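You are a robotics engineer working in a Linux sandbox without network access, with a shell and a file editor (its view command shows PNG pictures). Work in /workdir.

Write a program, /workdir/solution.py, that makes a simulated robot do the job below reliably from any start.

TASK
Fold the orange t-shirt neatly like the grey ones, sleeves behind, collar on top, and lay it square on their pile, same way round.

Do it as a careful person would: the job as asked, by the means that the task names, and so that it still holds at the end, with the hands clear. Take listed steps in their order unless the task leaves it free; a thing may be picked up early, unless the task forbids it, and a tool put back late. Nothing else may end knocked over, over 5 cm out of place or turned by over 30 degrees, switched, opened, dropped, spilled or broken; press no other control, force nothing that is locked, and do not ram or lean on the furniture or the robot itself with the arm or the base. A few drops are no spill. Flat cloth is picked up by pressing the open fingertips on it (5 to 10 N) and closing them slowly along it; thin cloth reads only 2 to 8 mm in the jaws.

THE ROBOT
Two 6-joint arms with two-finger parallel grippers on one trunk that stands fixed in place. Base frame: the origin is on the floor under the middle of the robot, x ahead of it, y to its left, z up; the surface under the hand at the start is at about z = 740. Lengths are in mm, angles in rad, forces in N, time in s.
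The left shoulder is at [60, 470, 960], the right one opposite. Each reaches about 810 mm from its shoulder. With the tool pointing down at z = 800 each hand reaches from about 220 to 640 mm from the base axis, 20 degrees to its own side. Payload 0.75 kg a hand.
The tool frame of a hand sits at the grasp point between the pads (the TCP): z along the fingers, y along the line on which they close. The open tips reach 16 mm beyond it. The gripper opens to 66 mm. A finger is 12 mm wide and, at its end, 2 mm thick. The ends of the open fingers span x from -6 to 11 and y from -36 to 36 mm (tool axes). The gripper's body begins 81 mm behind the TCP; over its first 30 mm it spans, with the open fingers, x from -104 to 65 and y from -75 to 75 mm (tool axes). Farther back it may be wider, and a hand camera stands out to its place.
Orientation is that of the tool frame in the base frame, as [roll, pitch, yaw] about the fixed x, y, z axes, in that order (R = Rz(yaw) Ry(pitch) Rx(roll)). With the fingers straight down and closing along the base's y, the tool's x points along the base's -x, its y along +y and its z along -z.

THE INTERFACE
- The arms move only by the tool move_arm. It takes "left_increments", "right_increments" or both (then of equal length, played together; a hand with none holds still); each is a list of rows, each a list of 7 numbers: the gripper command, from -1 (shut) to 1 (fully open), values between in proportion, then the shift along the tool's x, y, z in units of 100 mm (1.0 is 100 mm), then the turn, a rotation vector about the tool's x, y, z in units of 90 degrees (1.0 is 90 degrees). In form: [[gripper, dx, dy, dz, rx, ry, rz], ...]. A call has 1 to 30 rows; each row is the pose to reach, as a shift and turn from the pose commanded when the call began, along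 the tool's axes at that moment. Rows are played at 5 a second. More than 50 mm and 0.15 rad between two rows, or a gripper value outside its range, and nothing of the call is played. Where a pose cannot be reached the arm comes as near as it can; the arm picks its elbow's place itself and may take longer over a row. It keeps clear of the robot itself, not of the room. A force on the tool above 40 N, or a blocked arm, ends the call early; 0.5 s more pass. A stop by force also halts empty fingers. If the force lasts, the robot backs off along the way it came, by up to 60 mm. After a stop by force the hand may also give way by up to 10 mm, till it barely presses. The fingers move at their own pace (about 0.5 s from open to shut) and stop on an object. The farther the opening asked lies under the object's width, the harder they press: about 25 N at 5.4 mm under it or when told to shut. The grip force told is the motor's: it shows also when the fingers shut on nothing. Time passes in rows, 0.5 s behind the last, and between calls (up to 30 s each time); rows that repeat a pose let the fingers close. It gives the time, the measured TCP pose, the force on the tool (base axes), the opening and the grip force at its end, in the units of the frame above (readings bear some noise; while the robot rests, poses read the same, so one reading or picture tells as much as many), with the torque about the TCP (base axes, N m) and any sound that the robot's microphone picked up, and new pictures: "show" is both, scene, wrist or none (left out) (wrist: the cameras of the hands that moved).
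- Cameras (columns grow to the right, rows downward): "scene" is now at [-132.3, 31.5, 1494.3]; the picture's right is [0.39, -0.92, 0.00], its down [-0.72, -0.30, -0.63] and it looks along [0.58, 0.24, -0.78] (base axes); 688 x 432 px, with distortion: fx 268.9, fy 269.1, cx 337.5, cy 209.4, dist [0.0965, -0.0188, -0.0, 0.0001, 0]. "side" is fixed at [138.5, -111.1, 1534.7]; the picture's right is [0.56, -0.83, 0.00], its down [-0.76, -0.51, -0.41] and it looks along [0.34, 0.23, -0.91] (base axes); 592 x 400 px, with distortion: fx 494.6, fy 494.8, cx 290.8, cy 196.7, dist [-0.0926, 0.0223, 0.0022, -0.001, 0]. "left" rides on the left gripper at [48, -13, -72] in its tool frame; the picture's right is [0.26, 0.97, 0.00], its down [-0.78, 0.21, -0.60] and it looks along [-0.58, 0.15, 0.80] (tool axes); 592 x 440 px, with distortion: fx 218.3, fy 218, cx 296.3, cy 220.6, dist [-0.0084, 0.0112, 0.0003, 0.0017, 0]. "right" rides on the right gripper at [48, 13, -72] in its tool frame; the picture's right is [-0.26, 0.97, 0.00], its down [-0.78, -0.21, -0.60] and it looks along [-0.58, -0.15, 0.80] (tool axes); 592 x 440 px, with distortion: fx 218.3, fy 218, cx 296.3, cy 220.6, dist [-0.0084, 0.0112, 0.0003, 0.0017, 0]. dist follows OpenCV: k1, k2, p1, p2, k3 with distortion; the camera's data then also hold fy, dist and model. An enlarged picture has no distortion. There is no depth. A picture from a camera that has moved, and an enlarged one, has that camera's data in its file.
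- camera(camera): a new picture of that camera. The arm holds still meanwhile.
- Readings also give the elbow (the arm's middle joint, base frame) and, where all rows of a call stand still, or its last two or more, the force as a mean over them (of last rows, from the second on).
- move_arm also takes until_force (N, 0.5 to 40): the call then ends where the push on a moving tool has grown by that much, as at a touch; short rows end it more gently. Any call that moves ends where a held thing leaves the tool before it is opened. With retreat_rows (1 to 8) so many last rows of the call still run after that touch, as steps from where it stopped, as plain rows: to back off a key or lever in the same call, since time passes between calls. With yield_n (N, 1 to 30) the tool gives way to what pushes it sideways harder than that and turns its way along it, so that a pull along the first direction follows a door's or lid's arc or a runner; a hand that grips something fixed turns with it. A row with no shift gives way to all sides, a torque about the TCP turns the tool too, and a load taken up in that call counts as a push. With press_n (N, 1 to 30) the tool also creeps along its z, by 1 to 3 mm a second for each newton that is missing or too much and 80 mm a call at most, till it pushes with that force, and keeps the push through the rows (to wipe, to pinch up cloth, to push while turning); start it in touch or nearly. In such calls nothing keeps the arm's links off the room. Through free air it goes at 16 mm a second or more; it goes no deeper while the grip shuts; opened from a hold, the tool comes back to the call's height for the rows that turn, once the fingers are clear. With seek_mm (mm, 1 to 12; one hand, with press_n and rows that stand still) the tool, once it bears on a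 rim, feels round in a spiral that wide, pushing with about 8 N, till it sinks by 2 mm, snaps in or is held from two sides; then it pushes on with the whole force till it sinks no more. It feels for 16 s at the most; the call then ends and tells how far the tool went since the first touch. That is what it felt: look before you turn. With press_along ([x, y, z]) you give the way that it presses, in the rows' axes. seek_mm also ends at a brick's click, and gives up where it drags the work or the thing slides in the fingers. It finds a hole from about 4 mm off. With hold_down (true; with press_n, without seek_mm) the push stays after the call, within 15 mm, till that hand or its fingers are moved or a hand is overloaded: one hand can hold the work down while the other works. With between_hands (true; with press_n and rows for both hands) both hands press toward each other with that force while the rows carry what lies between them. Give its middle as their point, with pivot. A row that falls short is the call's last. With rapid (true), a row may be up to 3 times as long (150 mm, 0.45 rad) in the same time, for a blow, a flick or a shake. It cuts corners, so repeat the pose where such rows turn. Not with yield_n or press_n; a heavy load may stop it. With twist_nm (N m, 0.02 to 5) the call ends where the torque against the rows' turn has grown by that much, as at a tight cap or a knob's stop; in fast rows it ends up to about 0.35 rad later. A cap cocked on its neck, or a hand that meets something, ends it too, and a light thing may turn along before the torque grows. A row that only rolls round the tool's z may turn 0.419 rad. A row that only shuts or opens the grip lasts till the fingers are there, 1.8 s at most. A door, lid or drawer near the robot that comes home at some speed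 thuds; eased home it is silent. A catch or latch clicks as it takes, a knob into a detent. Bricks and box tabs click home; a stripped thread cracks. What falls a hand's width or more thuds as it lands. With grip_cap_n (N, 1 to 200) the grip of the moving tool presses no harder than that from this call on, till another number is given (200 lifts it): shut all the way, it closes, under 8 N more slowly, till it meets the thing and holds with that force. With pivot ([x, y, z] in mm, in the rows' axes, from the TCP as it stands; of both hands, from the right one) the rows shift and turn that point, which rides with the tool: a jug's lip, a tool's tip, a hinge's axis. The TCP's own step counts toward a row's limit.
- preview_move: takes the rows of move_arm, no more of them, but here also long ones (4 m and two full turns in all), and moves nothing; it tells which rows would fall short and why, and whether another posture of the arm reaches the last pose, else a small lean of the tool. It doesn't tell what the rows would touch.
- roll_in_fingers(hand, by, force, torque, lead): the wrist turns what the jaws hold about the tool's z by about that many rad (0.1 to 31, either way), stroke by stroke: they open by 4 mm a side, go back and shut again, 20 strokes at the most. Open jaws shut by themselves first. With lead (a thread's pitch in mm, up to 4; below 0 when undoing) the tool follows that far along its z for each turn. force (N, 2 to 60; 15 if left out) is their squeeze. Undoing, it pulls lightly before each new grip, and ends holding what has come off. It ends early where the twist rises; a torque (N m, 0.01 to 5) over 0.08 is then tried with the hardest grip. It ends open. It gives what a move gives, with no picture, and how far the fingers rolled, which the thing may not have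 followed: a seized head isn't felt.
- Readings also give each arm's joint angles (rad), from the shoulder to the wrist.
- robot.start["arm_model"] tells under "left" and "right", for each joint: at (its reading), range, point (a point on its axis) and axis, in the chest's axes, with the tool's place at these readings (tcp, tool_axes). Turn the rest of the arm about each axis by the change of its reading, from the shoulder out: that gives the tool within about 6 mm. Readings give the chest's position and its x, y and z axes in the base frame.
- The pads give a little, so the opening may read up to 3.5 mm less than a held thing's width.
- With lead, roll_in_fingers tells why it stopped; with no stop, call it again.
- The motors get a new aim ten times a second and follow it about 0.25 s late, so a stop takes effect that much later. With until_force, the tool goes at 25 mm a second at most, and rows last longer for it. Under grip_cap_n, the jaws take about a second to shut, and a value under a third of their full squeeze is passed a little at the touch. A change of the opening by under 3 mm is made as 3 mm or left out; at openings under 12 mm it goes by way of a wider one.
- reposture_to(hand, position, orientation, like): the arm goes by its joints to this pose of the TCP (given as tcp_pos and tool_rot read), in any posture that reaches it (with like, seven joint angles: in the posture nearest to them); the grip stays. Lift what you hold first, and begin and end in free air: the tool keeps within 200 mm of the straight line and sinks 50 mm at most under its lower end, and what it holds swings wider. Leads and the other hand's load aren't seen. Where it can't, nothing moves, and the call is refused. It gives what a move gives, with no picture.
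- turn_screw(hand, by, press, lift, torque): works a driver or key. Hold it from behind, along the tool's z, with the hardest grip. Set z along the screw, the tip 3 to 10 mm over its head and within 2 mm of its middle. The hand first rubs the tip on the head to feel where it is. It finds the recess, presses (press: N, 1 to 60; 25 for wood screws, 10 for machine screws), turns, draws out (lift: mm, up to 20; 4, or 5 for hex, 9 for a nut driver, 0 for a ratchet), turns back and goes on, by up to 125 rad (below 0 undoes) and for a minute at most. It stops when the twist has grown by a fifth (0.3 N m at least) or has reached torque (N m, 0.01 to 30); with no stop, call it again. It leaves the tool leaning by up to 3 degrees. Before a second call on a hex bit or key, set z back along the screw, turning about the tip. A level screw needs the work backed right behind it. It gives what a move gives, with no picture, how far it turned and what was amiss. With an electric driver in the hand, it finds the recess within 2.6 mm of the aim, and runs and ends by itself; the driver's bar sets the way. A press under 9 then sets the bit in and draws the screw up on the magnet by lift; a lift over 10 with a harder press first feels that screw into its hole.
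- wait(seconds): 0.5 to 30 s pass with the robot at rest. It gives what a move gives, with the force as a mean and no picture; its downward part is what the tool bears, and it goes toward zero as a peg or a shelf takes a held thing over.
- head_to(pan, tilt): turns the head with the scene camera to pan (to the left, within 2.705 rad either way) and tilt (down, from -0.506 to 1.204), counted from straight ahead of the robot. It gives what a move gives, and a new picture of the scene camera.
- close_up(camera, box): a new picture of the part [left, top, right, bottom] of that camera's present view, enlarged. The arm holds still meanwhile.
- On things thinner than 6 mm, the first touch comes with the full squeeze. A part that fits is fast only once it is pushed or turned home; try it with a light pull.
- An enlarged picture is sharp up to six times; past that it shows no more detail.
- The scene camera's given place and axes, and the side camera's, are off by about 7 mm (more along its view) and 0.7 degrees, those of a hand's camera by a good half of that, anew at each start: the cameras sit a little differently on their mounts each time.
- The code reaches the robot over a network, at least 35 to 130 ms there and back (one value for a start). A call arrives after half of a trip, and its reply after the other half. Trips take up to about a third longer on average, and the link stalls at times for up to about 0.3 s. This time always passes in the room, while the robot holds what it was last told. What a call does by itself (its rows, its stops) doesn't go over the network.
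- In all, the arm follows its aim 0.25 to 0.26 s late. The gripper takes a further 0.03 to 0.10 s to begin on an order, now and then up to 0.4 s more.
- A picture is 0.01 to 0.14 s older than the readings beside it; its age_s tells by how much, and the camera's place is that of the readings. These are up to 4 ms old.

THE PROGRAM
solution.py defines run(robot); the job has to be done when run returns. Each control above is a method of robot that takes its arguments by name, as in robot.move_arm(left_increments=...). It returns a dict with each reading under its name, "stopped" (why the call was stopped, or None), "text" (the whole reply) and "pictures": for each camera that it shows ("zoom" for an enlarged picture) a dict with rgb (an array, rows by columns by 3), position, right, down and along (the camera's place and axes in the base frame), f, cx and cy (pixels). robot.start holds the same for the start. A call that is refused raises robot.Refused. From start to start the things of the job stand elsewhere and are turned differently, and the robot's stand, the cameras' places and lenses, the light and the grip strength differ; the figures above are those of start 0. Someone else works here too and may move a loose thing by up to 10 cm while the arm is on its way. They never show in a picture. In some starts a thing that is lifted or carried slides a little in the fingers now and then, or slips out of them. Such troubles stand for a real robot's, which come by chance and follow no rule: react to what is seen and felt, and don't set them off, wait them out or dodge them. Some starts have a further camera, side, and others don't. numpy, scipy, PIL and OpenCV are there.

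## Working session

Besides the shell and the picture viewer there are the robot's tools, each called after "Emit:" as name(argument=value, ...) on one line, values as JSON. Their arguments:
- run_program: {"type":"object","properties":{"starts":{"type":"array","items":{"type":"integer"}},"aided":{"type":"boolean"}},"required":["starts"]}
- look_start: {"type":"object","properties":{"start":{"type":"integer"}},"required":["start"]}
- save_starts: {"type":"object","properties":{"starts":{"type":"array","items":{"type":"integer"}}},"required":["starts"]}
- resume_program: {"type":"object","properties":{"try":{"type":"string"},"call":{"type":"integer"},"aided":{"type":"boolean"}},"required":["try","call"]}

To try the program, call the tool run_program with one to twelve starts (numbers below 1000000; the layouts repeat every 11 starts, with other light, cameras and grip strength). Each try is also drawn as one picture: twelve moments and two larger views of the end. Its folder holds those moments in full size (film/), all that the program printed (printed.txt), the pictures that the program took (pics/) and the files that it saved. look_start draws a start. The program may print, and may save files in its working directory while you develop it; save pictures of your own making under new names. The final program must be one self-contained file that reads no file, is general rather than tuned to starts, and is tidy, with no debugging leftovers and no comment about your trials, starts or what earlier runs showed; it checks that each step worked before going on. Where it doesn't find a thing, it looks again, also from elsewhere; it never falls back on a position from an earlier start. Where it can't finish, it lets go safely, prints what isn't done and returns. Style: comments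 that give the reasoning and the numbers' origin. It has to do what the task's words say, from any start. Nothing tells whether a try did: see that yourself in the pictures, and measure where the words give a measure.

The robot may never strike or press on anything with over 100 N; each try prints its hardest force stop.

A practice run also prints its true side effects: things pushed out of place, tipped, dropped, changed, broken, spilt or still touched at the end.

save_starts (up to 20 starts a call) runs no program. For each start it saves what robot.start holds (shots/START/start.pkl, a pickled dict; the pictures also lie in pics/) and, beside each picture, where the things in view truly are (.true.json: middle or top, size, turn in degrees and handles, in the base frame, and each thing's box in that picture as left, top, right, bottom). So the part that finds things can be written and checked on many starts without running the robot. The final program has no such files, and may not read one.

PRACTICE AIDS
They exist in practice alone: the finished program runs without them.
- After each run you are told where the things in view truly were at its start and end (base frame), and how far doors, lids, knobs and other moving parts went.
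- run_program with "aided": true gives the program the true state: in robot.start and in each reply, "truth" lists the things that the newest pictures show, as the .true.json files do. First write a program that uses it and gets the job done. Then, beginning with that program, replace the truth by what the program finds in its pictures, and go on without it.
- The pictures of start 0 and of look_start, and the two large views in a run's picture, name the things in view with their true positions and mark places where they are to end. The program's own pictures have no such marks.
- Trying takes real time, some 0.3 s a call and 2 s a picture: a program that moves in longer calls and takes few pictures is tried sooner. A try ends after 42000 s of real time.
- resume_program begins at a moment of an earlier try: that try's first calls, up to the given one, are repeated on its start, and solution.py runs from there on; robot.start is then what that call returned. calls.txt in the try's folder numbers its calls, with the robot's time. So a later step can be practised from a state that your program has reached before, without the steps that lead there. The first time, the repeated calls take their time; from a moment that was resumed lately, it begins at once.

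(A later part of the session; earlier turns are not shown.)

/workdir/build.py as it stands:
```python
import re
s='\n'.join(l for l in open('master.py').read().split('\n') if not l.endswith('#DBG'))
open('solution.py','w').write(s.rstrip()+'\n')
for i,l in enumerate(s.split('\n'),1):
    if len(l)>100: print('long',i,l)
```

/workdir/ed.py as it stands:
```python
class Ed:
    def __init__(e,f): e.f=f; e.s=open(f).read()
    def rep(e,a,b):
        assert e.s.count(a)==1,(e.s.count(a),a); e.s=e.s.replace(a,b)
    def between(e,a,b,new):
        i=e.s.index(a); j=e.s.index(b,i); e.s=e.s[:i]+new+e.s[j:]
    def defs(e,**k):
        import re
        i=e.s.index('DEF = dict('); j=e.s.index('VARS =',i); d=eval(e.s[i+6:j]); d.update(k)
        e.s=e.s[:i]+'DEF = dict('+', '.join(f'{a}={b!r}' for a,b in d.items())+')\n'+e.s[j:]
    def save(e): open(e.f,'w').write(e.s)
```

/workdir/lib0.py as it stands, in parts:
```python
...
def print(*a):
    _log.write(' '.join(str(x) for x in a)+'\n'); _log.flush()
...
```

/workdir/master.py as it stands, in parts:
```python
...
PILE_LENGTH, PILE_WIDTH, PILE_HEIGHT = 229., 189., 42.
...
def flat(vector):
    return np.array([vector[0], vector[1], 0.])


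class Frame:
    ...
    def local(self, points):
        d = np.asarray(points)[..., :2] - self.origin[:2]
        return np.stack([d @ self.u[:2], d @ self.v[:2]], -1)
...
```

```bash
cd /workdir && sed -n 760,1172p solution.py
```

```text
        self.first = 1 if self.shirt(170, 0)[1] < 0 else -1
        # The deck ends at x = 180, and a leaning gripper's body needs about 95 in front of it.
        return self.hem_distance() > 274

    def hem_distance(self):
        return self.shirt(0, self.first * HEM_CORNER[1])[0]

    def slide(self):
        """Press near both shoulders and go ahead: cloth stays flat when it is pulled."""
        arms, shirt = self.arms, self.shirt
        travel = shirt.u * max(25, 292 - self.hem_distance())
        spots = {}
        for hand, side in SIDE.items():
            # From the shoulder outward and back, till the whole way lies in the fingertips' reach.
            for u, v in ((362, 128), (355, 160), (345, 190), (325, 215), (290, 195), (250, 140),
                         (200, 140)):
                start = shirt(u, side * v)
                if np.linalg.norm(flat(start + travel - SHOULDER[hand])) < 705:
                    break
            turn = in_reach(hand, [start + travel, start], pointing(bearing(hand, start)), spare=12)
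            spots[hand] = Spot(start, turn, 50)
        self.hands.press_on(spots, 6)
        self.shirt = Frame(shirt.origin + travel, shirt.heading)
        trailing = 5 * shirt.u
        arms.move({hand: [Way(arms.at(hand) + travel + trailing), Way()] for hand in SIDE}, step=12)
        arms.rise(SIDE)

    # Step 2: the sides

    def side_is_folded(self, side):
        outline = self.look(3)
        box = fit_box(outline, self.shirt.heading)
        # With both sides in, nothing is left to fit the pattern to. One open hem corner would
        # make the strip 260 wide.
        if np.ptp(box.frame.local(outline)[:, 1]) < 245:
            return True
        self.shirt, _, share = fit_pattern(outline, self.shirt, side=-self.first)
        if share < 0.4:
            raise GiveUp('the shirt no longer lies flat')
        # A folded side ends about 95 from the middle line, an open hem corner at 166.
        return (self.shirt.local(outline)[:, 1] * side).max() < 140

    def corner(self, near, out):
        """A corner of the pattern, moved out or in to where the cloth really ends."""
        beside = self.eyes.outline - near[:2]
        beside = beside[np.linalg.norm(beside, axis=1) < 45]
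        return near + out * ((beside @ out[:2]).max() + 2) if len(beside) else near

    def fold_side(self, side):
        """One hand takes the hem corner and one the cuff; both carry them over the fold line."""
        arms, shirt = self.arms, self.shirt
        cuff, hem = ('left', 'right')[::side]
        corners = {hem: HEM_CORNER, cuff: CUFF_CORNER}
        # The jaws close along each corner's diagonal, which the arms can reach by leaning.
        yaw = {hem: side * 50, cuff: -side * 19}
        depth = {hem: 37, cuff: 36}  # of a corner; a smaller tuft pulls out or stays crumpled
        grips = {}
        for hand in SIDE:
            heading = shirt.heading + yaw[hand]
            out = unit(heading + side * 90)
            edge = self.corner(shirt(corners[hand][0], side * corners[hand][1]), out)
            turn = in_reach(hand, [edge, edge - 45 * out], pointing(heading), heading, spare=10)
            grips[hand] = Grip(edge, out, turn, depth[hand])
        held = self.hands.pinch(grips)

        # First drag the shirt toward the held side. That pulls it taut, and brings the ends of
        # both arcs to the middle of the table, where both hands reach.
        drift = np.mean([offset for _, offset in held.values()], 0)
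        goal = Frame(np.array([281, side * 48, 0]) - drift, side * 6)
        # The fold line is half the pile's width from the middle, less the roll of the fold at the
        # hem and plus what the sleeve pulls in. Each corner is let go just over the layers under
        # it, and its finger is drawn out inward. The hem hand leans inward to lay its corner flat.
        fold = {hem: PILE_WIDTH / 2 - 2, cuff: PILE_WIDTH / 2 + 4}
        height = {hem: 24, cuff: 17 if side == self.first else 23}
        sweep, lean = {hem: 14, cuff: 24}, {hem: 45, cuff: 0}
        drag, arc = {}, {}
        for hand, (point, offset) in held.items():
            u, v = shirt.local(point)
            radius = side * v - fold[hand]
            toward = side * 80 if hand == hem else None
            start = goal(u, v, 18) + offset
            end = goal(u, v - side * (2 * radius + sweep[hand]), height[hand]) + offset
            heading = goal.heading + yaw[hand]
            first = in_reach(hand, start, pointing(heading), toward)
            last = in_reach(hand, end, pointing(heading, lean[hand], side * 80), toward)
            drag[hand], arc[hand] = [Way(start, first)], []
            # An arc of 0.8 of the full height keeps the flap slack, so the body is not lifted.
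            for k in range(1, 13):
                angle = np.pi * k / 12
                z = 18 + (height[hand] - 18) * k / 12 + 0.8 * radius * np.sin(angle)
                point = goal(u, v - side * radius * (1 - np.cos(angle)), z) + offset
                arc[hand].append(Way(point, blend(first, last, k / 10)))
        self.shirt = goal
        self.hands.carry(drag, step=18)
        self.hands.carry(arc, step=35, or_back=True)
        inward = -side * goal.v
        # The cuff's last leg points toward the hem, the way that the sleeve runs.
        arms.release({hem: [inward * sweep[hem] / 2] * 2,
                      cuff: [inward * sweep[cuff], (inward - goal.u) * 22]})

    # Step 3: the turn

    def is_turned(self):
        self.strip = fit_box(self.look(6), self.shirt.heading)
        frame = self.strip.frame
        collar = frame(self.strip.length / 2, 0)
        # Within these bounds both hands reach the shoulders, and the deck is clear of them.
        return abs(abs(frame.heading) - 180) < 33 and 255 < collar[0] < 350 and abs(collar[1]) < 100

    def turn_strip(self):
        """Press on both ends of the strip and walk them round each other."""
        arms, strip = self.arms, self.strip.frame
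        way = -self.first  # the hand that folded the last sleeve draws the collar end toward itself
        # 5 degrees short of a half turn, and off the middle: the hem hand's reach ends there.
        goal = Frame((497, -way * 44), way * 175)
        angle = goal.heading - strip.heading
        legs = int(np.ceil(abs(angle) / 30))
        # One hand presses on both sleeves. The other presses on the flap that leads in the turn,
        # so that the table cannot strip it open.
        places = {hand: (130, 0) if side == way else (-110, -way * 50)
                  for hand, side in SIDE.items()}

        def lying(share):
            # The sideways move is timed so that the swinging ends keep off the pile.
            late = np.clip(2.5 * share - (1.5 if way < 0 else 0.2), 0, 1) if legs > 2 else share
            origin = strip.origin + (goal.origin - strip.origin) * [share, late, 0]
            return Frame(origin, strip.heading + angle * share)

        def pose(hand, share):
            frame, (u, v) = lying(share), places[hand]
            point = frame(u + np.sign(u) * 3 * min(1, 6 * share), v)  # 3 outward keep it taut
            # The tips turn with the cloth, else they would wind it up.
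            yaw = bearing(hand, strip.origin) + angle * (share - 0.5)
            turn = pointing(yaw, 15, bearing(hand, frame.origin))
            return point, in_reach(hand, point - up(8), turn, spare=8)

        force = 9
        self.hands.press_on({hand: Spot(*pose(hand, 0), 0) for hand in SIDE}, force, thick=12)
        for leg in range(legs):
            ways = {}
            for hand in SIDE:
                point, turn = pose(hand, leg / legs)
                trimmed = arms.at(hand) - point - up(lowest(turn, 0))
                poses = [pose(hand, (leg + k / 4) / legs) for k in range(1, 5)]
                ways[hand] = [Way(point + trimmed + up(lowest(turn, 0)), turn)
                              for point, turn in poses] + [Way(rows=2)]
            self.shirt = lying((leg + 1) / legs)
            arms.move(ways, step=22)
            if leg < legs - 1:
                arms.trim(SIDE, force, rounds=2)  # the arms sag differently in each posture
        arms.rise(SIDE)

    # Step 4: in half

    def is_halved(self):
        self.packet = fit_box(self.look(12), 0)
        if self.packet.length > (SHIRT_LENGTH + PILE_LENGTH) / 2:
            return False
        # Twice the task's tolerance, since the outline of a thick packet is a rough measure.
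        wrong = max(abs(self.packet.length - PILE_LENGTH), abs(self.packet.width - PILE_WIDTH))
        if wrong > 2 * SIZE_TOLERANCE:
            raise GiveUp('the folded shirt is not of the size of the grey ones')
        return True

    def fold_over(self):
        """Lift the strip by its shoulders, and lay them down on its hem."""
        arms, eyes, hands = self.arms, self.eyes, self.hands
        outline = eyes.find(eyes.pic, 6)
        box = fit_box(outline, 0)
        if box.length < SHIRT_LENGTH - 60 or box.width > PILE_WIDTH + 2 * SIZE_TOLERANCE:
            raise GiveUp('the shirt no longer lies as a strip')
        # The strip's axis runs through the middles of the two ends that are to meet.
        at, inset = box.frame.local(outline), np.arange(40, 110, 8)
        shoulders = np.median(spans(at, 1, inset - box.length / 2), axis=0)
        skirt = np.median(spans(at, 1, box.length / 2 - inset), axis=0)
        between = box.length - 2 * inset.mean()
        heading = box.frame.heading + np.degrees((skirt.mean() - shoulders.mean()) / between)
        middle = box.frame(-between / 2, shoulders.mean())
        strip = Frame(middle - inset.mean() * unit(heading), heading)  # from the collar to the hem

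        # 19 inside the edges and 42 deep, a pinch takes in the folded sleeve too. Both hands lean
        # by 28 with their bodies outward, and keep 136 apart at least, so that their cameras clear.
        half = np.clip(np.ptp(shoulders) / 2 - 19, 68, 84)

        def hand_turn(hand, tilt):
            yaw = strip.heading - SIDE[hand] * 90
            return tilted(pointing(yaw, 28, yaw), tilt, strip.heading + 180)

        grips = {}
        for hand, side in SIDE.items():
            edge = strip(12, side * half)  # the shoulder lies 12 behind the collar's points
            turn = in_reach(hand, edge, hand_turn(hand, -5), heading - side * 90, spare=10)
            grips[hand] = Grip(edge, -strip.u, turn, 42)
        held = {hand: (*strip.local(point), offset)
                for hand, (point, offset) in hands.pinch(grips, thick=8).items()}
        grasp = np.mean([u for u, _, _ in held.values()])

        def both(*stations):
            """Stations are (along, height, tilt, over); over goes from -1 to 1 as the end flips.

            The hands move apart by 7 each, or the collar would sag and pucker between them.
            """
            return {hand: [Way(strip(along - (u - grasp) * over,
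                                     v + SIDE[hand] * 7 * (2 + over) / 3, height) + offset,
                               hand_turn(hand, tilt))
                           for along, height, tilt, over in stations] + [Way()]
                    for hand, (u, v, offset) in held.items()}

        # Lifting draws the strip nearer, so that the fold ends where both hands reach. They go as
        # far back as the deck allows. At a height of 165 the cuffs still rest on the strip; if they
        # hung free, they would topple outward.
        back = (240 + 0.6 * half * abs(strip.u[1]) - strip.origin[0]) / strip.u[0]
        hands.carry(both((grasp - 12, 55, -5, -1), ((grasp + back) / 2 - 10, 110, 0, -1),
                         (back, 165, 0, -1)), step=22, or_back=True)
        hands.carry(both((back + 5, 110, 0, 0)), step=24)

        # Aim anew at the hem as it lies now; at 110 the hands' cameras no longer hide its corners.
        # Each free point of the skirt's sides tells how far it has gone aside since the last look.
        before = strip.local(outline)
        before[:, 0] -= np.median(spans(before, 0, np.arange(-50, 51, 10))[:, 1])

        def skirt_in_view(pic):
            if eyes.find(pic, 6) is None:
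                return None
            free = strip.local(eyes.free_edges())
            end = [u for u, v in free if abs(v) < 55 and u > back + 220]
            if len(end) < 12:
                return None
            hem = np.median(end)
            gone = [v - spans(before, 1, [u - hem])[0, int(v > 0)]
                    for u, v in free if abs(v) > 55 and 15 < hem - u < 150]
            return hem, np.clip(np.median(gone), -25, 25) if len(gone) >= 8 else 0

        hem, aside = eyes.search('the hem', skirt_in_view)
        heading = strip.heading + np.degrees(np.arctan2(aside, hem - inset.mean() - back))
        strip = Frame(strip(back, 0) - back * unit(heading), heading)

        # Roll the fold ahead at a height of 80: low enough to keep the sleeves in, high enough not
        # to rub the lower half. The collar ends a little beyond the hem, because the upper half
        # slips back when the packet is drawn onto the pile.
        stop = hem - grasp + 35
        hands.carry(both((back + 51, 80, 0, 0), (stop - 45, 80, 7, 1), (stop, 30, 14, 1)), step=24)
        # Sinking as they go, the fingers uncurl the shoulders; any lower and they would drag them.
        sweep = [18 * strip.u - up(2), 18 * strip.u - up(6)]
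        arms.release({hand: sweep for hand in SIDE}, opening=26)

    # Step 5: behind the pile

    def is_behind_pile(self):
        eyes = self.eyes

        def pile_beside_shirt(pic):
            return None if eyes.find(pic, 12) is None else fit_pile(eyes.corrected(pic))

        self.arms.park()
        self.pile = eyes.search('the pile, or the shirt beside it,', pile_beside_shirt)
        self.hands.pile, self.packet = self.pile, fit_box(eyes.outline, 0)
        u, v = self.pile.local(self.packet.frame.origin)
        # A finger has to fit between them. The long pull brings the packet into line by itself.
        return (PILE_LENGTH + 35 < u < PILE_LENGTH + 120 and abs(v) < 40
                and abs(self.packet.frame.heading - self.pile.heading) < 25)

    def shift(self):
        """Press the open fingertips on the packet's middle and slide it, turning it on the way."""
        arms, packet, pile = self.arms, self.packet.frame, self.pile
        behind, beside = PILE_LENGTH + 61, PILE_WIDTH + 26
        u, v = pile.local(packet.origin)
        path = [pile(behind, 0)]
        if v < -beside and u < behind - 30:  # the straight way would brush the pile's corner
            path.insert(0, pile(behind - 15, -beside))
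        yaw = bearing('left', (packet.origin + path[0]) / 2)
        turn = in_reach('left', [packet.origin] + path, pointing(yaw), yaw, spare=12)
        force = 5
        self.hands.press_on({'left': Spot(packet.origin, turn, WIDE_OPEN)}, force, thick=16)
        touched = packet.local(arms.measured('left')[0])
        for k, point in enumerate(path, 1):
            angle = (pile.heading - packet.heading) * k / len(path)
            travel = flat(Frame(point, packet.heading + angle)(*touched) - arms.measured('left')[0])
            arms.move({'left': [Way(arms.at('left') + travel, spin(angle) * turn), Way(rows=2)]},
                      step=14)
            if k < len(path):
                arms.trim(['left'], force, rounds=2)
        arms.rise(['left'])

    # Step 6: onto the pile

    def is_on_pile(self):
        if self.pile is None:
            return False
        self.packet = fit_box(self.look(PILE_HEIGHT + 12), 0)
        return np.abs(self.pile.local(self.packet.frame.origin)).max() < SIZE_TOLERANCE + 10

    def put_on_pile(self):
        # After a slip the packet may lie partly on the pile. Sliding it back under pressure would
        # drag the grey shirts along, so it is taken again where it is.
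        if self.pile:
            u, v = self.pile.local(self.packet.frame.origin)
            if u < PILE_LENGTH - 15 and abs(v) < PILE_WIDTH / 2:
                return self.draw_onto(PILE_HEIGHT)
        self.until('bring the shirt behind the pile', self.is_behind_pile, self.shift)
        return self.draw_onto(0)

    def collar_end(self):
        """Where the folded shirt's right and left side lie across the pile, near its far end."""
        at = self.pile.local(self.eyes.outline)
        shoulder = at[at[:, 1] < at[:, 1].min() + 45, 0].max()
        return np.median(spans(at, 1, shoulder - np.arange(25, 70, 5)), axis=0)

    def draw_onto(self, level):
        """Pinch the middle of the fold, which lies at this level, and draw it over the pile."""
        arms, eyes, frame, pile = self.arms, self.eyes, self.packet.frame, self.pile
        fold, width = frame(-self.packet.length / 2, 0, level), np.ptp(self.collar_end())
        # The hand's camera faces away from the table's edge.
        turn = pointing(frame.heading - 90, 10, frame.heading)
        # Each millimetre beside the middle turns the trailing shirt by half a degree. The hand's
        # camera sees only one end of the fold, so the head camera tells where the fingers stand.
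        above, opening = fold + 9 * frame.u + up(52), 54
        arms.move({'left': [Way(above + up(70), turn, opening), Way(above, rows=3), Way()]})
        near_tip = arms.measured('left')[0] - opening / 2 * (frame.u + up(np.sin(np.radians(10))))
        astray = eyes.astray(near_tip, self.packet) * frame.v
        grip = Grip(fold - astray, -frame.u, turn, 30)  # a small tuft makes small creases
        point, offset = self.hands.pinch({'left': grip}, force=7, thick=18, only=frame.u,
                                         ease=4)['left']
        u, v = frame.local(point + astray)

        def way(along, height, tilt, aside=0):
            # The stretched arm trails about 3 to the right of its aim. The pile is nearer to head
            # and shoulder, so their errors of angle count only 0.6 as much there.
            return Way(pile(along, v + 3 + aside, PILE_HEIGHT + height) + offset - 0.6 * astray,
                       pointing(pile.heading - 90, tilt, pile.heading))

        # The corners hang some 40 under the pinch and the arm sags, so at 58 they just clear the
        # pile's rim. The way ends 16 beyond the pinched point's place, since the tuft unrolls by
        # that much under the pull.
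        rim, end = PILE_LENGTH / 2 - 10, u - 16
        path = [Way(point + offset - 15 * pile.u + up(55))]
        if level:
            rim = pile.local(point)[0] - 15
        else:
            path += [way(rim + 45, 58, 15), way(rim, 58, 15)]
        self.hands.carry({'left': path}, step=15)
        # By now the trailing end shows to which side it tends; the hand hides only its left half.
        # It would drift on by a fifth, and follows 0.9 of a detour of the hand: hence 1.3.
        detour = 0
        if not level and eyes.find(eyes.picture(), 12) is not None:
            detour = np.clip(-1.3 * (self.collar_end()[0] + width / 2), -20, 20)
        # Over the pile the hand rises to 96 and bears most of the shirt while its tail climbs the
        # rim. Dragged flat over the rim, the shirt would take the grey ones along. Each station is
        # (share of the way, height, share of the detour).
        hump = ((0.2, 66, 1), (0.4, 86, 1), (0.6, 96, 1), (0.78, 78, 0.7), (0.92, 46, 0.3),
                (1, 18, 0))
        path = [way(rim + (end - rim) * share, height, 15 - 20 * share, out * detour)
                for share, height, out in hump]
        self.hands.carry({'left': path}, step=15)
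        arms.release({'left': [-22 * pile.u]}, opening=32)

    # Step 7: smooth

    def smooth(self):
        """Set the fingertips lightly on the shirt and spread them: in the middle, then each side.

        The creases fan out from the pinch. The two fingers push opposite ways, so they pull the
        creases open without shifting the shirt or the pile.
        """
        arms, pile = self.arms, self.pile
        middle = Frame(self.packet.frame(0, -3), pile.heading)  # seen aslant, it seems farther left
        turn = pointing(pile.heading)
        # (along, across, spread, travel, height): six layers are about 20 thick, so at 9 the touch
        # is light. At the sides the inner finger stays, and the outer one goes only as far as a
        # crease has slack, else it would roll the shirt's edge outward.
        strokes = ((-60, 0, 40, 0, 6), (-20, 0, 40, 0, 6),
                   (-10, -37, 20, -10, 9), (-10, 37, 20, 10, 9))
        for u, v, spread, travel, height in strokes:
            start = middle(u, v, PILE_HEIGHT + height)
            arms.move({'left': [Way(start + up(70), turn, WIDE_OPEN - spread),
                                Way(start + up(15), rows=2), Way(start, rows=2), Way(rows=2)]})
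            if arms.push('left') > 7:
                arms.trim(['left'], 4, rounds=2)
            end = arms.at('left') + travel * middle.v
            arms.move({'left': [Way(end, None, WIDE_OPEN, 5), Way(), Way(end + up(70), rows=3)]})

    def inspect(self):
        """Measure the shirt against the pile under it, and say how it lies."""
        outline = self.look(PILE_HEIGHT + 12)
        frame, length, width = fit_box(outline, 0)
        # The left side is seen against the room, which has orange things of its own, and the slant
        # view adds about 10 to the width there.
        u, v = frame.local(outline).T
        sticks_out = max(np.abs(u).max() - length / 2, -v.min() - width / 2)
        corners = self.pile.local([frame(end * length / 2, side)
                                   for end in (-1, 1) for side in (-width / 2, width / 2 - 10)])
        off = np.abs(np.abs(corners) - [PILE_LENGTH / 2, PILE_WIDTH / 2]).max()
        size = np.array([length, width - 10])
        measure = (f'{size[0]:.0f} x {size[1]:.0f} mm, turned by '
                   f'{frame.heading - self.pile.heading:.0f} degrees, within {off:.0f} mm of the '
                   f'edges of the pile, {sticks_out:.0f} mm sticking out')
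        if (max(off, *abs(size - [PILE_LENGTH, PILE_WIDTH])) > SIZE_TOLERANCE
                or sticks_out > OVERHANG_TOLERANCE):
            raise GiveUp(f'the folded shirt is on the pile, but not neatly: {measure}')
        print(f'Done. The folded shirt lies on the pile: {measure}.')


def run(robot):
    job = Job(robot)
    try:
        job.do()
    except (GiveUp, Interrupted, robot.Refused) as reason:
        print(f'Not done: {reason}.')
        try:
            job.arms.let_go()
            job.arms.park()
        except (Interrupted, robot.Refused) as trouble:
            print(f'The hands could not be taken clear: {trouble}.')
```

```bash
cd /workdir && cat wreg.py; python3 wreg.py 2>&1 | tail -30; grep -n "DBG" master.py | head -60
```

```text
import sys,re,glob,numpy as np
R=[]
for run in sys.argv[1].split(','):
  for d in sorted(glob.glob(f'runs/{run}_start*')):
    L=open(d+'/log.txt').read().split('\n')
    if any(l.startswith('INTERR') for l in L): continue
    o=None; first=None; ax=None; F=None; folds=[]; last={}; after=[]
    for l in L:
        if l.startswith('TRUTH orange'): o=eval(l[l.index('{'):])
        elif l.startswith('shirt') and l.split()[-1] in('1','-1'): first=int(l.split()[-1])
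        elif l.startswith('strip') and F is None: so=o; F=list(map(float,re.search(r'F\((-?\d+),(-?\d+),(-?[\d.]+)\)',l).groups()))
        elif l.startswith('axis'): ax=list(map(float,l.split()[-2:]))
        elif l.startswith('pinch'): last[l.split()[2]]=(float(re.search(r'w=([\d.]+)',l)[1]),float(re.search(r'ff=([\d.]+)',l)[1]))
        elif l.startswith('fold_side') and last: folds.append(last); last={}
    if o is None or ax is None or len(folds)!=2: continue
    a=np.radians(F[2]); Rm=np.array([[np.cos(a),np.sin(a)],[-np.sin(a),np.cos(a)]])
    hemR,hemL,cuffL,cuffR=(np.array(so['own_corners'])[:,:2]-so['neck'][:2])@Rm.T
    c1,c2=(cuffL[1],-cuffR[1]) if first==1 else (-cuffR[1],cuffL[1])
    h1,h2=(hemL[1],-hemR[1]) if first==1 else (-hemR[1],hemL[1])
    k1,k2=('l','r') if first==1 else ('r','l')
    box=(np.array(so['corners'])[:,:2]-so['neck'][:2])@Rm.T; top=box[np.argsort(box[:,0])[2:],1]
    R.append([int(run),int(d[-3:]),first,*folds[0][k1],*folds[1][k2],folds[0][k2][0],folds[1][k1][0],c1,c2,h1,h2,*ax,top.mean()*first])
R=np.array(R); names='run start first w1 f1 w2 f2 hw1 hw2 c1 c2 h1 h2 shoulders skirt collar'.split(); C=dict(zip(names,R.T)); print(len(R))
def reg(t,ps):
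    A=np.stack([C[p]-C[p].mean() for p in ps]+[np.ones(len(R))],1); c=np.linalg.lstsq(A,C[t],rcond=None)[0]; r=A@c-C[t]; s=np.sqrt(r@r/(len(R)-len(c)))
    se=s*np.sqrt(np.diag(np.linalg.inv(A.T@A)))
    print(f'{t:10s} sd {C[t].std():4.1f} -> {s:4.1f} ',' '.join(f'{p} {a:.1f}±{b:.1f}' for p,a,b in zip(ps+['mean'],c,se)))
for t in ('c1','c2','shoulders','collar','skirt'): reg(t,['w1','w2','hw1','hw2'])
for t in ('c1','c2','shoulders','collar'): reg(t,['w1','w2','f1','f2','first'])
print({k:C[k].mean().round(2) for k in ('w1','w2','hw1','hw2')})
for lay in range(11):
    m=C['start']%11==lay; print(lay,C['w1'][m],C['w2'][m],C['collar'][m].round())
Traceback (most recent call last):
  File "/workdir/wreg.py", line 3, in <module>
    for run in sys.argv[1].split(','):
               ~~~~~~~~^^^
IndexError: list index out of range
26:np.set_printoptions(precision=1, suppress=True, linewidth=200)  #DBG
27:_log = open('log.txt', 'w')  #DBG
28:def note(*a):  #DBG
29:    _log.write(' '.join(str(x) for x in a) + '\n'); _log.flush()  #DBG
91:    def __repr__(s): return f'F({s.origin[0]:.0f},{s.origin[1]:.0f},{s.heading:.1f})'  #DBG
141:Box.__repr__ = lambda b: f'{b.frame} {b.length:.0f}x{b.width:.0f}'  #DBG
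296:        note('ZOOM')  #DBG
297:        for t in reply.get('truth', []): note('TRUTH', t['name'][:11], {k: v for k, v in t.items() if k in ('centre', 'corners', 'top_z', 'yaw', 'neck', 'own_corners')})  #DBG
307:        note('aside', self.aside)  #DBG
329:        note('colours', table, shirt, self.orange)  #DBG
373:        note('   changed', cv2.morphologyEx(changed.astype(np.uint8), cv2.MORPH_OPEN, square(5)).sum())  #DBG
394:        note('   astray', left[3].round(1) if len(left) > 20 else None, len(left))  #DBG
425:        note('   offset', hand, -steps[a], -steps[b], round(0.5 + 0.5 * score[a, b] / usable.sum(), 3), usable.sum())  #DBG
502:        L = self.last; import sys; tag = next(f for f in (sys._getframe(k).f_code.co_name for k in range(2, 7)) if f not in ('move', 'carry', 'play', '<genexpr>'))  #DBG
503:        for h in rows: p, R = self.measured(h); note(f"{tag:10s} t={L['t']:.1f} {h[0]} p={p} e={p-rows[h][-1].point} tilt={np.degrees(np.arccos(min(1,-R.apply([0,0,1])[2]))):.0f} F={np.array(L.get(h+'_mean force') or L[h+'_wrist_force'])} w={L[h+'_width']} ff={L[h+'_finger_force']}")  #DBG
507:        if any(short.values()) or self.last['stopped']: note('CUT', L['stopped'], [l for l in L['text'].split('\n') if not l.startswith(('left_', 'right_', 'chest', 'head', 't:')) and 'joints allow' not in l][:6])  #DBG
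631:            note('   miss', hand, flat(spot.point + offsets[hand] - tips))  #DBG
694:            note('MISSED', empty)  #DBG
743:                note('INTERRUPTED', aim, reason)  #DBG
751:    def debug(self, name, cams=()):  #DBG
752:        self.eyes.picture(); note(name)  #DBG
753:        for c in cams:  #DBG
754:            try: self.eyes.robot.camera(camera=c)  #DBG
755:            except self.eyes.robot.Refused: pass  #DBG
772:            note('shirt', frame, scale, share)  #DBG
786:        note('shirt', self.shirt, 1, self.first)  #DBG
818:        note('across', np.ptp(box.frame.local(outline)[:, 1]))  #DBG
824:        note('shirt', self.shirt, share, 'out', (self.shirt.local(outline)[:, 1] * side).max())  #DBG
892:        note('strip', self.strip)  #DBG
945:        note('packet', self.packet)  #DBG
969:        note('axis', strip, round(np.ptp(shoulders)), round(np.ptp(skirt)))  #DBG
1022:            sides = np.array([v for u, v in free if abs(v) > 55 and 15 < hem - u < 150]); off = np.array(gone); note('lifted', strip); note('   hem', round(hem), len(end), 'sides', [(int((sides * s > 0).sum()), float(np.round(np.median(off[sides * s > 0]))) if (sides * s > 0).any() else 0) for s in (-1, 1)], 'grasp', round(grasp))  #DBG
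1034:        self.debug('pulled')  #DBG
1051:        note('shifted', self.packet, 'pile', self.pile, round(u), round(v))  #DBG
1084:        note('placed', self.packet, self.pile.local(self.packet.frame.origin), self.packet.frame.heading - self.pile.heading)  #DBG
1119:        note('   pinched at', u + self.packet.length / 2, v)  #DBG
1142:        note('stage 2'); note('detour', round(detour, 1), round(width))  #DBG
1182:        note('final', Box(frame, length, width), self.pile.local(frame.origin), frame.heading - self.pile.heading)  #DBG
1200:VARS = {}  #DBG
1201:RES = {}  #DBG
1203:    _v = VARS.get(robot.start['pictures'].get('scene', {}).get('f'), RES.get('v', {})); globals().update(_v); note(_v)  #DBG
1205:    if RES:  #DBG
1206:        eyes = job.eyes; job.arms.aim = dict(PARKED); exec(RES['from']); return  #DBG
1211:        note('GIVEUP', reason)  #DBG
1217:    job.debug('end', ['side'])  #DBG
```

```bash
cd /workdir && ls runs | sed 's/_start.*//' | uniq -c | tail -14; python3 wreg.py 041,042,043,044,045,046,048,049,050,051 2>&1 | tail -24; grep -n "^pinch" runs/051_start262/log.txt
```

```text
      1 038
      1 039
      1 040
      1 041
      1 042
      1 043
      1 044
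     12 045
     12 046
     12 047
      1 048
      1 049
     12 050
     12 051
47
c1         sd 14.9 -> 10.6  w1 -16.6±2.4 w2 3.1±2.6 hw1 2.0±2.6 hw2 -1.3±2.0 mean -33.9±1.5
c2         sd 14.3 -> 11.4  w1 6.6±2.6 w2 -13.4±2.9 hw1 -3.0±2.8 hw2 3.9±2.2 mean -50.3±1.7
shoulders  sd  9.6 ->  8.3  w1 -5.6±1.9 w2 -5.1±2.1 hw1 1.5±2.1 hw2 4.0±1.6 mean 186.3±1.2
collar     sd  6.8 ->  5.5  w1 -6.2±1.3 w2 3.7±1.4 hw1 1.0±1.4 hw2 -0.5±1.1 mean 3.1±0.8
skirt      sd  8.7 ->  7.6  w1 -2.9±1.7 w2 -3.6±1.9 hw1 -2.2±1.9 hw2 -4.3±1.5 mean 183.9±1.1
c1         sd 14.9 -> 10.4  w1 -20.5±3.1 w2 4.0±3.9 f1 -0.4±0.2 f2 -0.0±0.2 first 1.6±1.6 mean -33.9±1.5
c2         sd 14.3 -> 11.3  w1 11.4±3.4 w2 -18.3±4.2 f1 0.5±0.2 f2 -0.3±0.2 first -3.2±1.8 mean -50.3±1.7
shoulders  sd  9.6 ->  8.1  w1 -5.2±2.4 w2 -8.8±3.0 f1 0.0±0.2 f2 -0.3±0.2 first -3.2±1.3 mean 186.3±1.2
collar     sd  6.8 ->  5.3  w1 -8.2±1.6 w2 5.2±2.0 f1 -0.2±0.1 f2 0.1±0.1 first 1.2±0.8 mean 3.1±0.8
{'w1': np.float64(3.07), 'w2': np.float64(2.94), 'hw1': np.float64(2.64), 'hw2': np.float64(2.78)}
0 [3.6 3.6 2.1 3.1] [3.1 2.8 2.3 2.7] [ 3. -4. -4. 10.]
1 [3.7 2.5 3.  3.8 2.7] [3.2 2.2 2.1 2.2 2.3] [ 1. 15.  2. -5.  5.]
2 [1.8 3.6 3.6] [3.7 3.2 2.7] [12. -3.  6.]
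3 [3.2 3.4 3.1 3.7] [3.4 3.7 3.5 3.7] [ 6.  5. -5. -5.]
4 [3.8 2.9 3.6] [3.6 2.5 2.6] [-1.  1. -3.]
5 [3.1 2.7 2. ] [3.4 2.  2.5] [ 8. -5.  4.]
6 [3.2 3.6 3.  2.4 3.7] [3.6 2.6 2.7 3.6 3.1] [ 5. -4. -4. 16. -5.]
7 [1.8 2.4 2.5 3.9 1.6 2.9 2.8] [3.2 3.1 2.8 3.4 2.4 3.5 3.5] [10. 10.  9.  5. 20. 10. 11.]
8 [2.9 3.2 3.9 3.3] [1.7 1.8 3.1 2.2] [-1.  6.  0. -2.]
9 [3.5 2.  3.6 1.9] [3.  3.5 2.9 3.2] [ 4. 14.  5.  5.]
10 [4.1 3.9 3.5 2.9 3.1] [3.7 3.9 2.3 2.2 3.8] [  4.  -5. -10. -10.   6.]
59:pinch      t=26.7 l p=[339.3 -60.8 754.6] e=[  0.5   4.7 -16.9] tilt=10 F=[ 3.6 -8.8 -4. ] w=2.9 ff=4.2
60:pinch      t=26.7 r p=[ 633.7 -138.4  753.7] e=[ -3.4  -1.7 -16.5] tilt=20 F=[10.1  5.2 -4.5] w=1.9 ff=25.6
101:pinch      t=51.3 l p=[620.6 166.3 749.1] e=[ -4.2   5.4 -20.8] tilt=16 F=[ 2.  -2.  -3.6] w=3.2 ff=5.1
102:pinch      t=51.3 r p=[315.8  81.8 751.4] e=[ -2.8  -2.9 -13.7] tilt=17 F=[ 3.   7.6 -2.7] w=3.5 ff=7.0
179:pinch      t=101.8 l p=[344.2  48.2 770.7] e=[-1.   1.3 -9.6] tilt=28 F=[ 3.7 -4.8 -5.3] w=3.5 ff=24.4
180:pinch      t=101.8 r p=[ 342.3 -108.8  772.7] e=[-1.4  0.6 -4.2] tilt=28 F=[ 2.4  4.2 -4.6] w=4.3 ff=25.1
244:pinch      t=151.2 l p=[570.  472.5 769.8] e=[ -5.5  -2.  -13.2] tilt=8 F=[ 0.9 -0.2 -3.5] w=3.4 ff=25.1
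```

```bash
cd /workdir && cp master.py master_051b.py && python3 - <<'E'
from ed import Ed
e=Ed('master.py')
e.rep("""        # The fold line is half the pile's width from the middle, less the roll of the fold at the
        # hem and plus what the sleeve pulls in. Each corner is let go just over the layers under
        # it, and its finger is drawn out inward. The hem hand leans inward to lay its corner flat.
        fold = {hem: PILE_WIDTH / 2 - 2, cuff: PILE_WIDTH / 2 + 4}
""","""        # The fold line is half the pile's width from the middle, less the roll of the fold at the
        # hem and plus what the sleeve pulls in: more when it is drawn over the other sleeve.
        fold = {hem: PILE_WIDTH / 2 - 2, cuff: PILE_WIDTH / 2 + (3 if side == self.first else 7)}
        # A tuft of cuff as deep as meant reads 3 in the jaws. Each millimetre less means that some
        # 6 mm of it have slid out, and the jaws hold it that much nearer its tip.
        slid = {hem: 0, cuff: np.clip(6 * (3 - arms.last[cuff + '_width']), -5, 9)}
        # Each corner is let go just over the layers under it, and its finger is drawn out inward.
        # The hem hand leans inward to lay its corner flat.
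""")
e.rep("""            u, v = shirt.local(point)
            radius = side * v - fold[hand]""","""            u, v = shirt.local(point) + [0, side * slid[hand]]
            radius = side * v - fold[hand]""")
e.save()
E
python3 build.py && cp solution.py soltest.py && timeout 500 python3 fake7.py soltest 194,198 2>&1 | tail; diff <(python3 - <<'E'
print(''.join(l for l in open('/workdir/master_051b.py') if not l.rstrip().endswith('#DBG')),end='')
E
) solution.py
```

```text
Done. The folded shirt lies on the pile: 226 x 184 mm, turned by 2 degrees, within 8 mm of the edges of the pile, 0 mm sticking out.
194 183 []
Done. The folded shirt lies on the pile: 226 x 184 mm, turned by 2 degrees, within 8 mm of the edges of the pile, 0 mm sticking out.
198 181 []
830,832c830,836
<         # hem and plus what the sleeve pulls in. Each corner is let go just over the layers under
<         # it, and its finger is drawn out inward. The hem hand leans inward to lay its corner flat.
<         fold = {hem: PILE_WIDTH / 2 - 2, cuff: PILE_WIDTH / 2 + 4}
---
>         # hem and plus what the sleeve pulls in: more when it is drawn over the other sleeve.
>         fold = {hem: PILE_WIDTH / 2 - 2, cuff: PILE_WIDTH / 2 + (3 if side == self.first else 7)}
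>         # A tuft of cuff as deep as meant reads 3 in the jaws. Each millimetre less means that some
>         # 6 mm of it have slid out, and the jaws hold it that much nearer its tip.
>         slid = {hem: 0, cuff: np.clip(6 * (3 - arms.last[cuff + '_width']), -5, 9)}
>         # Each corner is let go just over the layers under it, and its finger is drawn out inward.
>         # The hem hand leans inward to lay its corner flat.
837c841
<             u, v = shirt.local(point)
---
>             u, v = shirt.local(point) + [0, side * slid[hand]]
```

Emit:
run_program(starts=[272,273,274,275,276,277,278,279,280,281,282,283], aided=false)

```text
start 272: the program ran to its end; ended at 232 s after 133 calls; force stops 0; side effects: none; picture: runs/052_start272/film.png
truly, at the start (base frame, mm): orange t-shirt middle [455.0, -37.0, 742.0], its own corners (two of the hem, then the upper outer ends) [[222.0, -202.0, 742.0], [225.0, 131.0, 742.0], [572.0, 214.0, 743.0], [568.0, -290.0, 743.0]], the middle of its top edge [658.0, -38.0, 742.0], 100% lying open; folded grey t-shirt middle [345.0, 372.0, 771.0], turned -86.0 degrees; folded grey t-shirt middle [357.0, 378.0, 750.0], turned -89.0 degrees
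truly, at the end (base frame, mm): orange t-shirt middle [338.0, 366.0, 793.0], its own corners (two of the hem, then the upper outer ends) [[421.0, 391.0, 791.0], [433.0, 324.0, 788.0], [374.0, 408.0, 797.0], [354.0, 342.0, 788.0]], the middle of its top edge [443.0, 373.0, 786.0], 27% lying open; folded grey t-shirt middle [345.0, 372.0, 771.0], turned -86.0 degrees; folded grey t-shirt middle [357.0, 378.0, 750.0], turned -89.0 degrees
Done. The folded shirt lies on the pile: 220 x 194 mm, turned by -1 degrees, within 14 mm of the edges of the pile, 3 mm sticking out.

start 273: the program ran to its end; ended at 201 s after 117 calls; force stops 0; side effects: none; picture: runs/052_start273/film.png
truly, at the start (base frame, mm): orange t-shirt middle [486.0, 80.0, 742.0], its own corners (two of the hem, then the upper outer ends) [[262.0, -96.0, 742.0], [247.0, 237.0, 742.0], [590.0, 338.0, 743.0], [612.0, -167.0, 743.0]], the middle of its top edge [689.0, 89.0, 742.0], 100% lying open; folded grey t-shirt middle [361.0, 460.0, 771.0], turned -86.0 degrees; folded grey t-shirt middle [374.0, 466.0, 750.0], turned -89.0 degrees
truly, at the end (base frame, mm): orange t-shirt middle [360.0, 462.0, 793.0], its own corners (two of the hem, then the upper outer ends) [[456.0, 506.0, 793.0], [457.0, 433.0, 795.0], [366.0, 492.0, 787.0], [385.0, 422.0, 794.0]], the middle of its top edge [464.0, 477.0, 789.0], 27% lying open; folded grey t-shirt middle [361.0, 460.0, 771.0], turned -86.0 degrees; folded grey t-shirt middle [374.0, 466.0, 750.0], turned -89.0 degrees
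Done. The folded shirt lies on the pile: 223 x 199 mm, turned by 1 degrees, within 20 mm of the edges of the pile, 4 mm sticking out.

start 274: the program ran to its end; ended at 208 s after 117 calls; force stops 0; side effects: none; picture: runs/052_start274/film.png
truly, at the start (base frame, mm): orange t-shirt middle [440.0, -12.0, 742.0], its own corners (two of the hem, then the upper outer ends) [[205.0, -174.0, 742.0], [212.0, 159.0, 742.0], [560.0, 238.0, 743.0], [550.0, -267.0, 743.0]], the middle of its top edge [643.0, -16.0, 742.0], 100% lying open; folded grey t-shirt middle [335.0, 375.0, 771.0], turned -89.0 degrees; folded grey t-shirt middle [345.0, 379.0, 750.0], turned -91.0 degrees
truly, at the end (base frame, mm): orange t-shirt middle [320.0, 376.0, 793.0], its own corners (two of the hem, then the upper outer ends) [[417.0, 401.0, 790.0], [401.0, 302.0, 794.0], [356.0, 416.0, 804.0], [312.0, 444.0, 790.0]], the middle of its top edge [423.0, 365.0, 790.0], 27% lying open; folded grey t-shirt middle [335.0, 375.0, 771.0], turned -89.0 degrees; folded grey t-shirt middle [345.0, 379.0, 750.0], turned -91.0 degrees
Done. The folded shirt lies on the pile: 219 x 198 mm, turned by -5 degrees, within 19 mm of the edges of the pile, 5 mm sticking out.

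start 275: the program ran to its end; ended at 193 s after 111 calls; force stops 0; side effects: none; picture: runs/052_start275/film.png
truly, at the start (base frame, mm): orange t-shirt middle [443.0, 36.0, 742.0], its own corners (two of the hem, then the upper outer ends) [[205.0, -121.0, 742.0], [218.0, 211.0, 742.0], [568.0, 283.0, 743.0], [548.0, -221.0, 743.0]], the middle of its top edge [646.0, 28.0, 742.0], 100% lying open; folded grey t-shirt middle [369.0, 414.0, 771.0], turned -87.0 degrees; folded grey t-shirt middle [380.0, 419.0, 750.0], turned -90.0 degrees
truly, at the end (base frame, mm): orange t-shirt middle [357.0, 413.0, 793.0], its own corners (two of the hem, then the upper outer ends) [[433.0, 462.0, 793.0], [439.0, 380.0, 795.0], [404.0, 450.0, 789.0], [403.0, 397.0, 791.0]], the middle of its top edge [459.0, 424.0, 783.0], 29% lying open; folded grey t-shirt middle [369.0, 414.0, 771.0], turned -87.0 degrees; folded grey t-shirt middle [380.0, 419.0, 750.0], turned -90.0 degrees
Done. The folded shirt lies on the pile: 219 x 201 mm, turned by 4 degrees, within 16 mm of the edges of the pile, 8 mm sticking out.

start 276: the program ran to its end; ended at 212 s after 115 calls; force stops 0; side effects: none; picture: runs/052_start276/film.png
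truly, at the start (base frame, mm): orange t-shirt middle [436.0, 63.0, 742.0], its own corners (two of the hem, then the upper outer ends) [[223.0, -126.0, 742.0], [189.0, 205.0, 742.0], [525.0, 325.0, 743.0], [576.0, -177.0, 743.0]], the middle of its top edge [638.0, 83.0, 742.0], 100% lying open; folded grey t-shirt middle [364.0, 461.0, 771.0], turned -87.0 degrees; folded grey t-shirt middle [375.0, 467.0, 750.0], turned -90.0 degrees
truly, at the end (base frame, mm): orange t-shirt middle [357.0, 460.0, 792.0], its own corners (two of the hem, then the upper outer ends) [[431.0, 509.0, 790.0], [445.0, 430.0, 792.0], [389.0, 488.0, 786.0], [402.0, 444.0, 792.0]], the middle of its top edge [466.0, 455.0, 783.0], 30% lying open; folded grey t-shirt middle [364.0, 461.0, 771.0], turned -87.0 degrees; folded grey t-shirt middle [375.0, 467.0, 750.0], turned -90.0 degrees
Done. The folded shirt lies on the pile: 226 x 201 mm, turned by 2 degrees, within 10 mm of the edges of the pile, 5 mm sticking out.

start 277: the program ran to its end; ended at 211 s after 120 calls; force stops 0; side effects: none; picture: runs/052_start277/film.png
truly, at the start (base frame, mm): orange t-shirt middle [445.0, -40.0, 742.0], its own corners (two of the hem, then the upper outer ends) [[223.0, -219.0, 742.0], [205.0, 114.0, 742.0], [546.0, 219.0, 743.0], [574.0, -285.0, 743.0]], the middle of its top edge [648.0, -28.0, 742.0], 100% lying open; folded grey t-shirt middle [362.0, 358.0, 771.0], turned -88.0 degrees; folded grey t-shirt middle [373.0, 363.0, 750.0], turned -90.0 degrees
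truly, at the end (base frame, mm): orange t-shirt middle [350.0, 350.0, 793.0], its own corners (two of the hem, then the upper outer ends) [[430.0, 383.0, 790.0], [440.0, 336.0, 792.0], [378.0, 399.0, 795.0], [392.0, 316.0, 790.0]], the middle of its top edge [456.0, 345.0, 785.0], 26% lying open; folded grey t-shirt middle [362.0, 358.0, 771.0], turned -88.0 degrees; folded grey t-shirt middle [373.0, 363.0, 750.0], turned -90.0 degrees
Done. The folded shirt lies on the pile: 221 x 177 mm, turned by -0 degrees, within 14 mm of the edges of the pile, 4 mm sticking out.

start 278: the program ran to its end; ended at 217 s after 117 calls; force stops 0; side effects: none; picture: runs/052_start278/film.png
truly, at the start (base frame, mm): orange t-shirt middle [428.0, 32.0, 742.0], its own corners (two of the hem, then the upper outer ends) [[190.0, -125.0, 742.0], [204.0, 208.0, 742.0], [554.0, 279.0, 743.0], [532.0, -225.0, 743.0]], the middle of its top edge [631.0, 23.0, 742.0], 100% lying open; folded grey t-shirt middle [332.0, 424.0, 771.0], turned -89.0 degrees; folded grey t-shirt middle [342.0, 427.0, 750.0], turned -92.0 degrees
truly, at the end (base frame, mm): orange t-shirt middle [327.0, 421.0, 793.0], its own corners (two of the hem, then the upper outer ends) [[404.0, 448.0, 790.0], [402.0, 405.0, 790.0], [374.0, 452.0, 792.0], [369.0, 382.0, 796.0]], the middle of its top edge [438.0, 423.0, 783.0], 27% lying open; folded grey t-shirt middle [332.0, 424.0, 771.0], turned -89.0 degrees; folded grey t-shirt middle [342.0, 427.0, 750.0], turned -92.0 degrees
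Done. The folded shirt lies on the pile: 222 x 189 mm, turned by 0 degrees, within 11 mm of the edges of the pile, 3 mm sticking out.

start 279: the program ran to its end; ended at 206 s after 112 calls; force stops 0; side effects: none; picture: runs/052_start279/film.png
truly, at the start (base frame, mm): orange t-shirt middle [418.0, 38.0, 742.0], its own corners (two of the hem, then the upper outer ends) [[190.0, -133.0, 742.0], [183.0, 200.0, 742.0], [528.0, 293.0, 743.0], [538.0, -212.0, 743.0]], the middle of its top edge [621.0, 42.0, 742.0], 100% lying open; folded grey t-shirt middle [373.0, 429.0, 771.0], turned -87.0 degrees; folded grey t-shirt middle [384.0, 435.0, 750.0], turned -90.0 degrees
truly, at the end (base frame, mm): orange t-shirt middle [361.0, 427.0, 793.0], its own corners (two of the hem, then the upper outer ends) [[445.0, 460.0, 790.0], [452.0, 411.0, 791.0], [403.0, 471.0, 794.0], [393.0, 391.0, 795.0]], the middle of its top edge [465.0, 433.0, 789.0], 27% lying open; folded grey t-shirt middle [373.0, 430.0, 771.0], turned -87.0 degrees; folded grey t-shirt middle [384.0, 435.0, 750.0], turned -90.0 degrees
Done. The folded shirt lies on the pile: 223 x 188 mm, turned by 1 degrees, within 9 mm of the edges of the pile, 4 mm sticking out.

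start 280: the program ran to its end; ended at 211 s after 122 calls; force stops 0; side effects: none; picture: runs/052_start280/film.png
truly, at the start (base frame, mm): orange t-shirt middle [428.0, 31.0, 742.0], its own corners (two of the hem, then the upper outer ends) [[187.0, -121.0, 742.0], [207.0, 211.0, 742.0], [558.0, 275.0, 743.0], [527.0, -228.0, 743.0]], the middle of its top edge [631.0, 18.0, 742.0], 100% lying open; folded grey t-shirt middle [336.0, 409.0, 771.0], turned -91.0 degrees; folded grey t-shirt middle [346.0, 411.0, 750.0], turned -94.0 degrees
truly, at the end (base frame, mm): orange t-shirt middle [333.0, 401.0, 793.0], its own corners (two of the hem, then the upper outer ends) [[406.0, 459.0, 790.0], [421.0, 373.0, 795.0], [364.0, 433.0, 786.0], [374.0, 397.0, 790.0]], the middle of its top edge [442.0, 381.0, 784.0], 30% lying open; folded grey t-shirt middle [336.0, 409.0, 771.0], turned -91.0 degrees; folded grey t-shirt middle [346.0, 411.0, 750.0], turned -94.0 degrees
Done. The folded shirt lies on the pile: 220 x 206 mm, turned by 1 degrees, within 17 mm of the edges of the pile, 6 mm sticking out.

start 281: the program ran to its end; ended at 194 s after 112 calls; force stops 0; side effects: none; picture: runs/052_start281/film.png
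truly, at the start (base frame, mm): orange t-shirt middle [444.0, 75.0, 742.0], its own corners (two of the hem, then the upper outer ends) [[204.0, -80.0, 742.0], [221.0, 253.0, 742.0], [572.0, 321.0, 743.0], [546.0, -183.0, 743.0]], the middle of its top edge [647.0, 64.0, 742.0], 100% lying open; folded grey t-shirt middle [385.0, 475.0, 771.0], turned -89.0 degrees; folded grey t-shirt middle [395.0, 479.0, 750.0], turned -91.0 degrees
truly, at the end (base frame, mm): orange t-shirt middle [370.0, 481.0, 793.0], its own corners (two of the hem, then the upper outer ends) [[454.0, 509.0, 791.0], [442.0, 444.0, 794.0], [426.0, 508.0, 792.0], [408.0, 450.0, 793.0]], the middle of its top edge [470.0, 484.0, 789.0], 27% lying open; folded grey t-shirt middle [385.0, 475.0, 771.0], turned -89.0 degrees; folded grey t-shirt middle [395.0, 479.0, 750.0], turned -91.0 degrees
Done. The folded shirt lies on the pile: 218 x 191 mm, turned by -2 degrees, within 15 mm of the edges of the pile, 4 mm sticking out.

start 282: the program ran to its end; ended at 236 s after 135 calls; force stops 0; side effects: none; picture: runs/052_start282/film.png
truly, at the start (base frame, mm): orange t-shirt middle [418.0, -24.0, 742.0], its own corners (two of the hem, then the upper outer ends) [[184.0, -187.0, 742.0], [189.0, 146.0, 742.0], [537.0, 226.0, 743.0], [529.0, -278.0, 743.0]], the middle of its top edge [621.0, -27.0, 742.0], 100% lying open; folded grey t-shirt middle [342.0, 379.0, 771.0], turned -87.0 degrees; folded grey t-shirt middle [353.0, 384.0, 750.0], turned -90.0 degrees
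truly, at the end (base frame, mm): orange t-shirt middle [318.0, 381.0, 793.0], its own corners (two of the hem, then the upper outer ends) [[415.0, 422.0, 790.0], [410.0, 354.0, 792.0], [320.0, 398.0, 790.0], [328.0, 337.0, 790.0]], the middle of its top edge [423.0, 349.0, 785.0], 27% lying open; folded grey t-shirt middle [341.0, 379.0, 771.0], turned -87.0 degrees; folded grey t-shirt middle [352.0, 384.0, 750.0], turned -90.0 degrees
Done. The folded shirt lies on the pile: 220 x 172 mm, turned by -6 degrees, within 23 mm of the edges of the pile, 10 mm sticking out.

start 283: the program ran to its end; ended at 212 s after 125 calls; force stops 0; side effects: none; picture: runs/052_start283/film.png
truly, at the start (base frame, mm): orange t-shirt middle [455.0, -37.0, 742.0], its own corners (two of the hem, then the upper outer ends) [[222.0, -202.0, 742.0], [225.0, 131.0, 742.0], [572.0, 214.0, 743.0], [568.0, -290.0, 743.0]], the middle of its top edge [658.0, -38.0, 742.0], 100% lying open; folded grey t-shirt middle [345.0, 372.0, 771.0], turned -86.0 degrees; folded grey t-shirt middle [357.0, 378.0, 750.0], turned -89.0 degrees
truly, at the end (base frame, mm): orange t-shirt middle [335.0, 374.0, 793.0], its own corners (two of the hem, then the upper outer ends) [[420.0, 422.0, 793.0], [420.0, 344.0, 793.0], [358.0, 435.0, 795.0], [351.0, 344.0, 789.0]], the middle of its top edge [446.0, 380.0, 783.0], 27% lying open; folded grey t-shirt middle [345.0, 372.0, 771.0], turned -86.0 degrees; folded grey t-shirt middle [357.0, 378.0, 750.0], turned -89.0 degrees
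Done. The folded shirt lies on the pile: 220 x 186 mm, turned by 1 degrees, within 11 mm of the edges of the pile, 5 mm sticking out.
```

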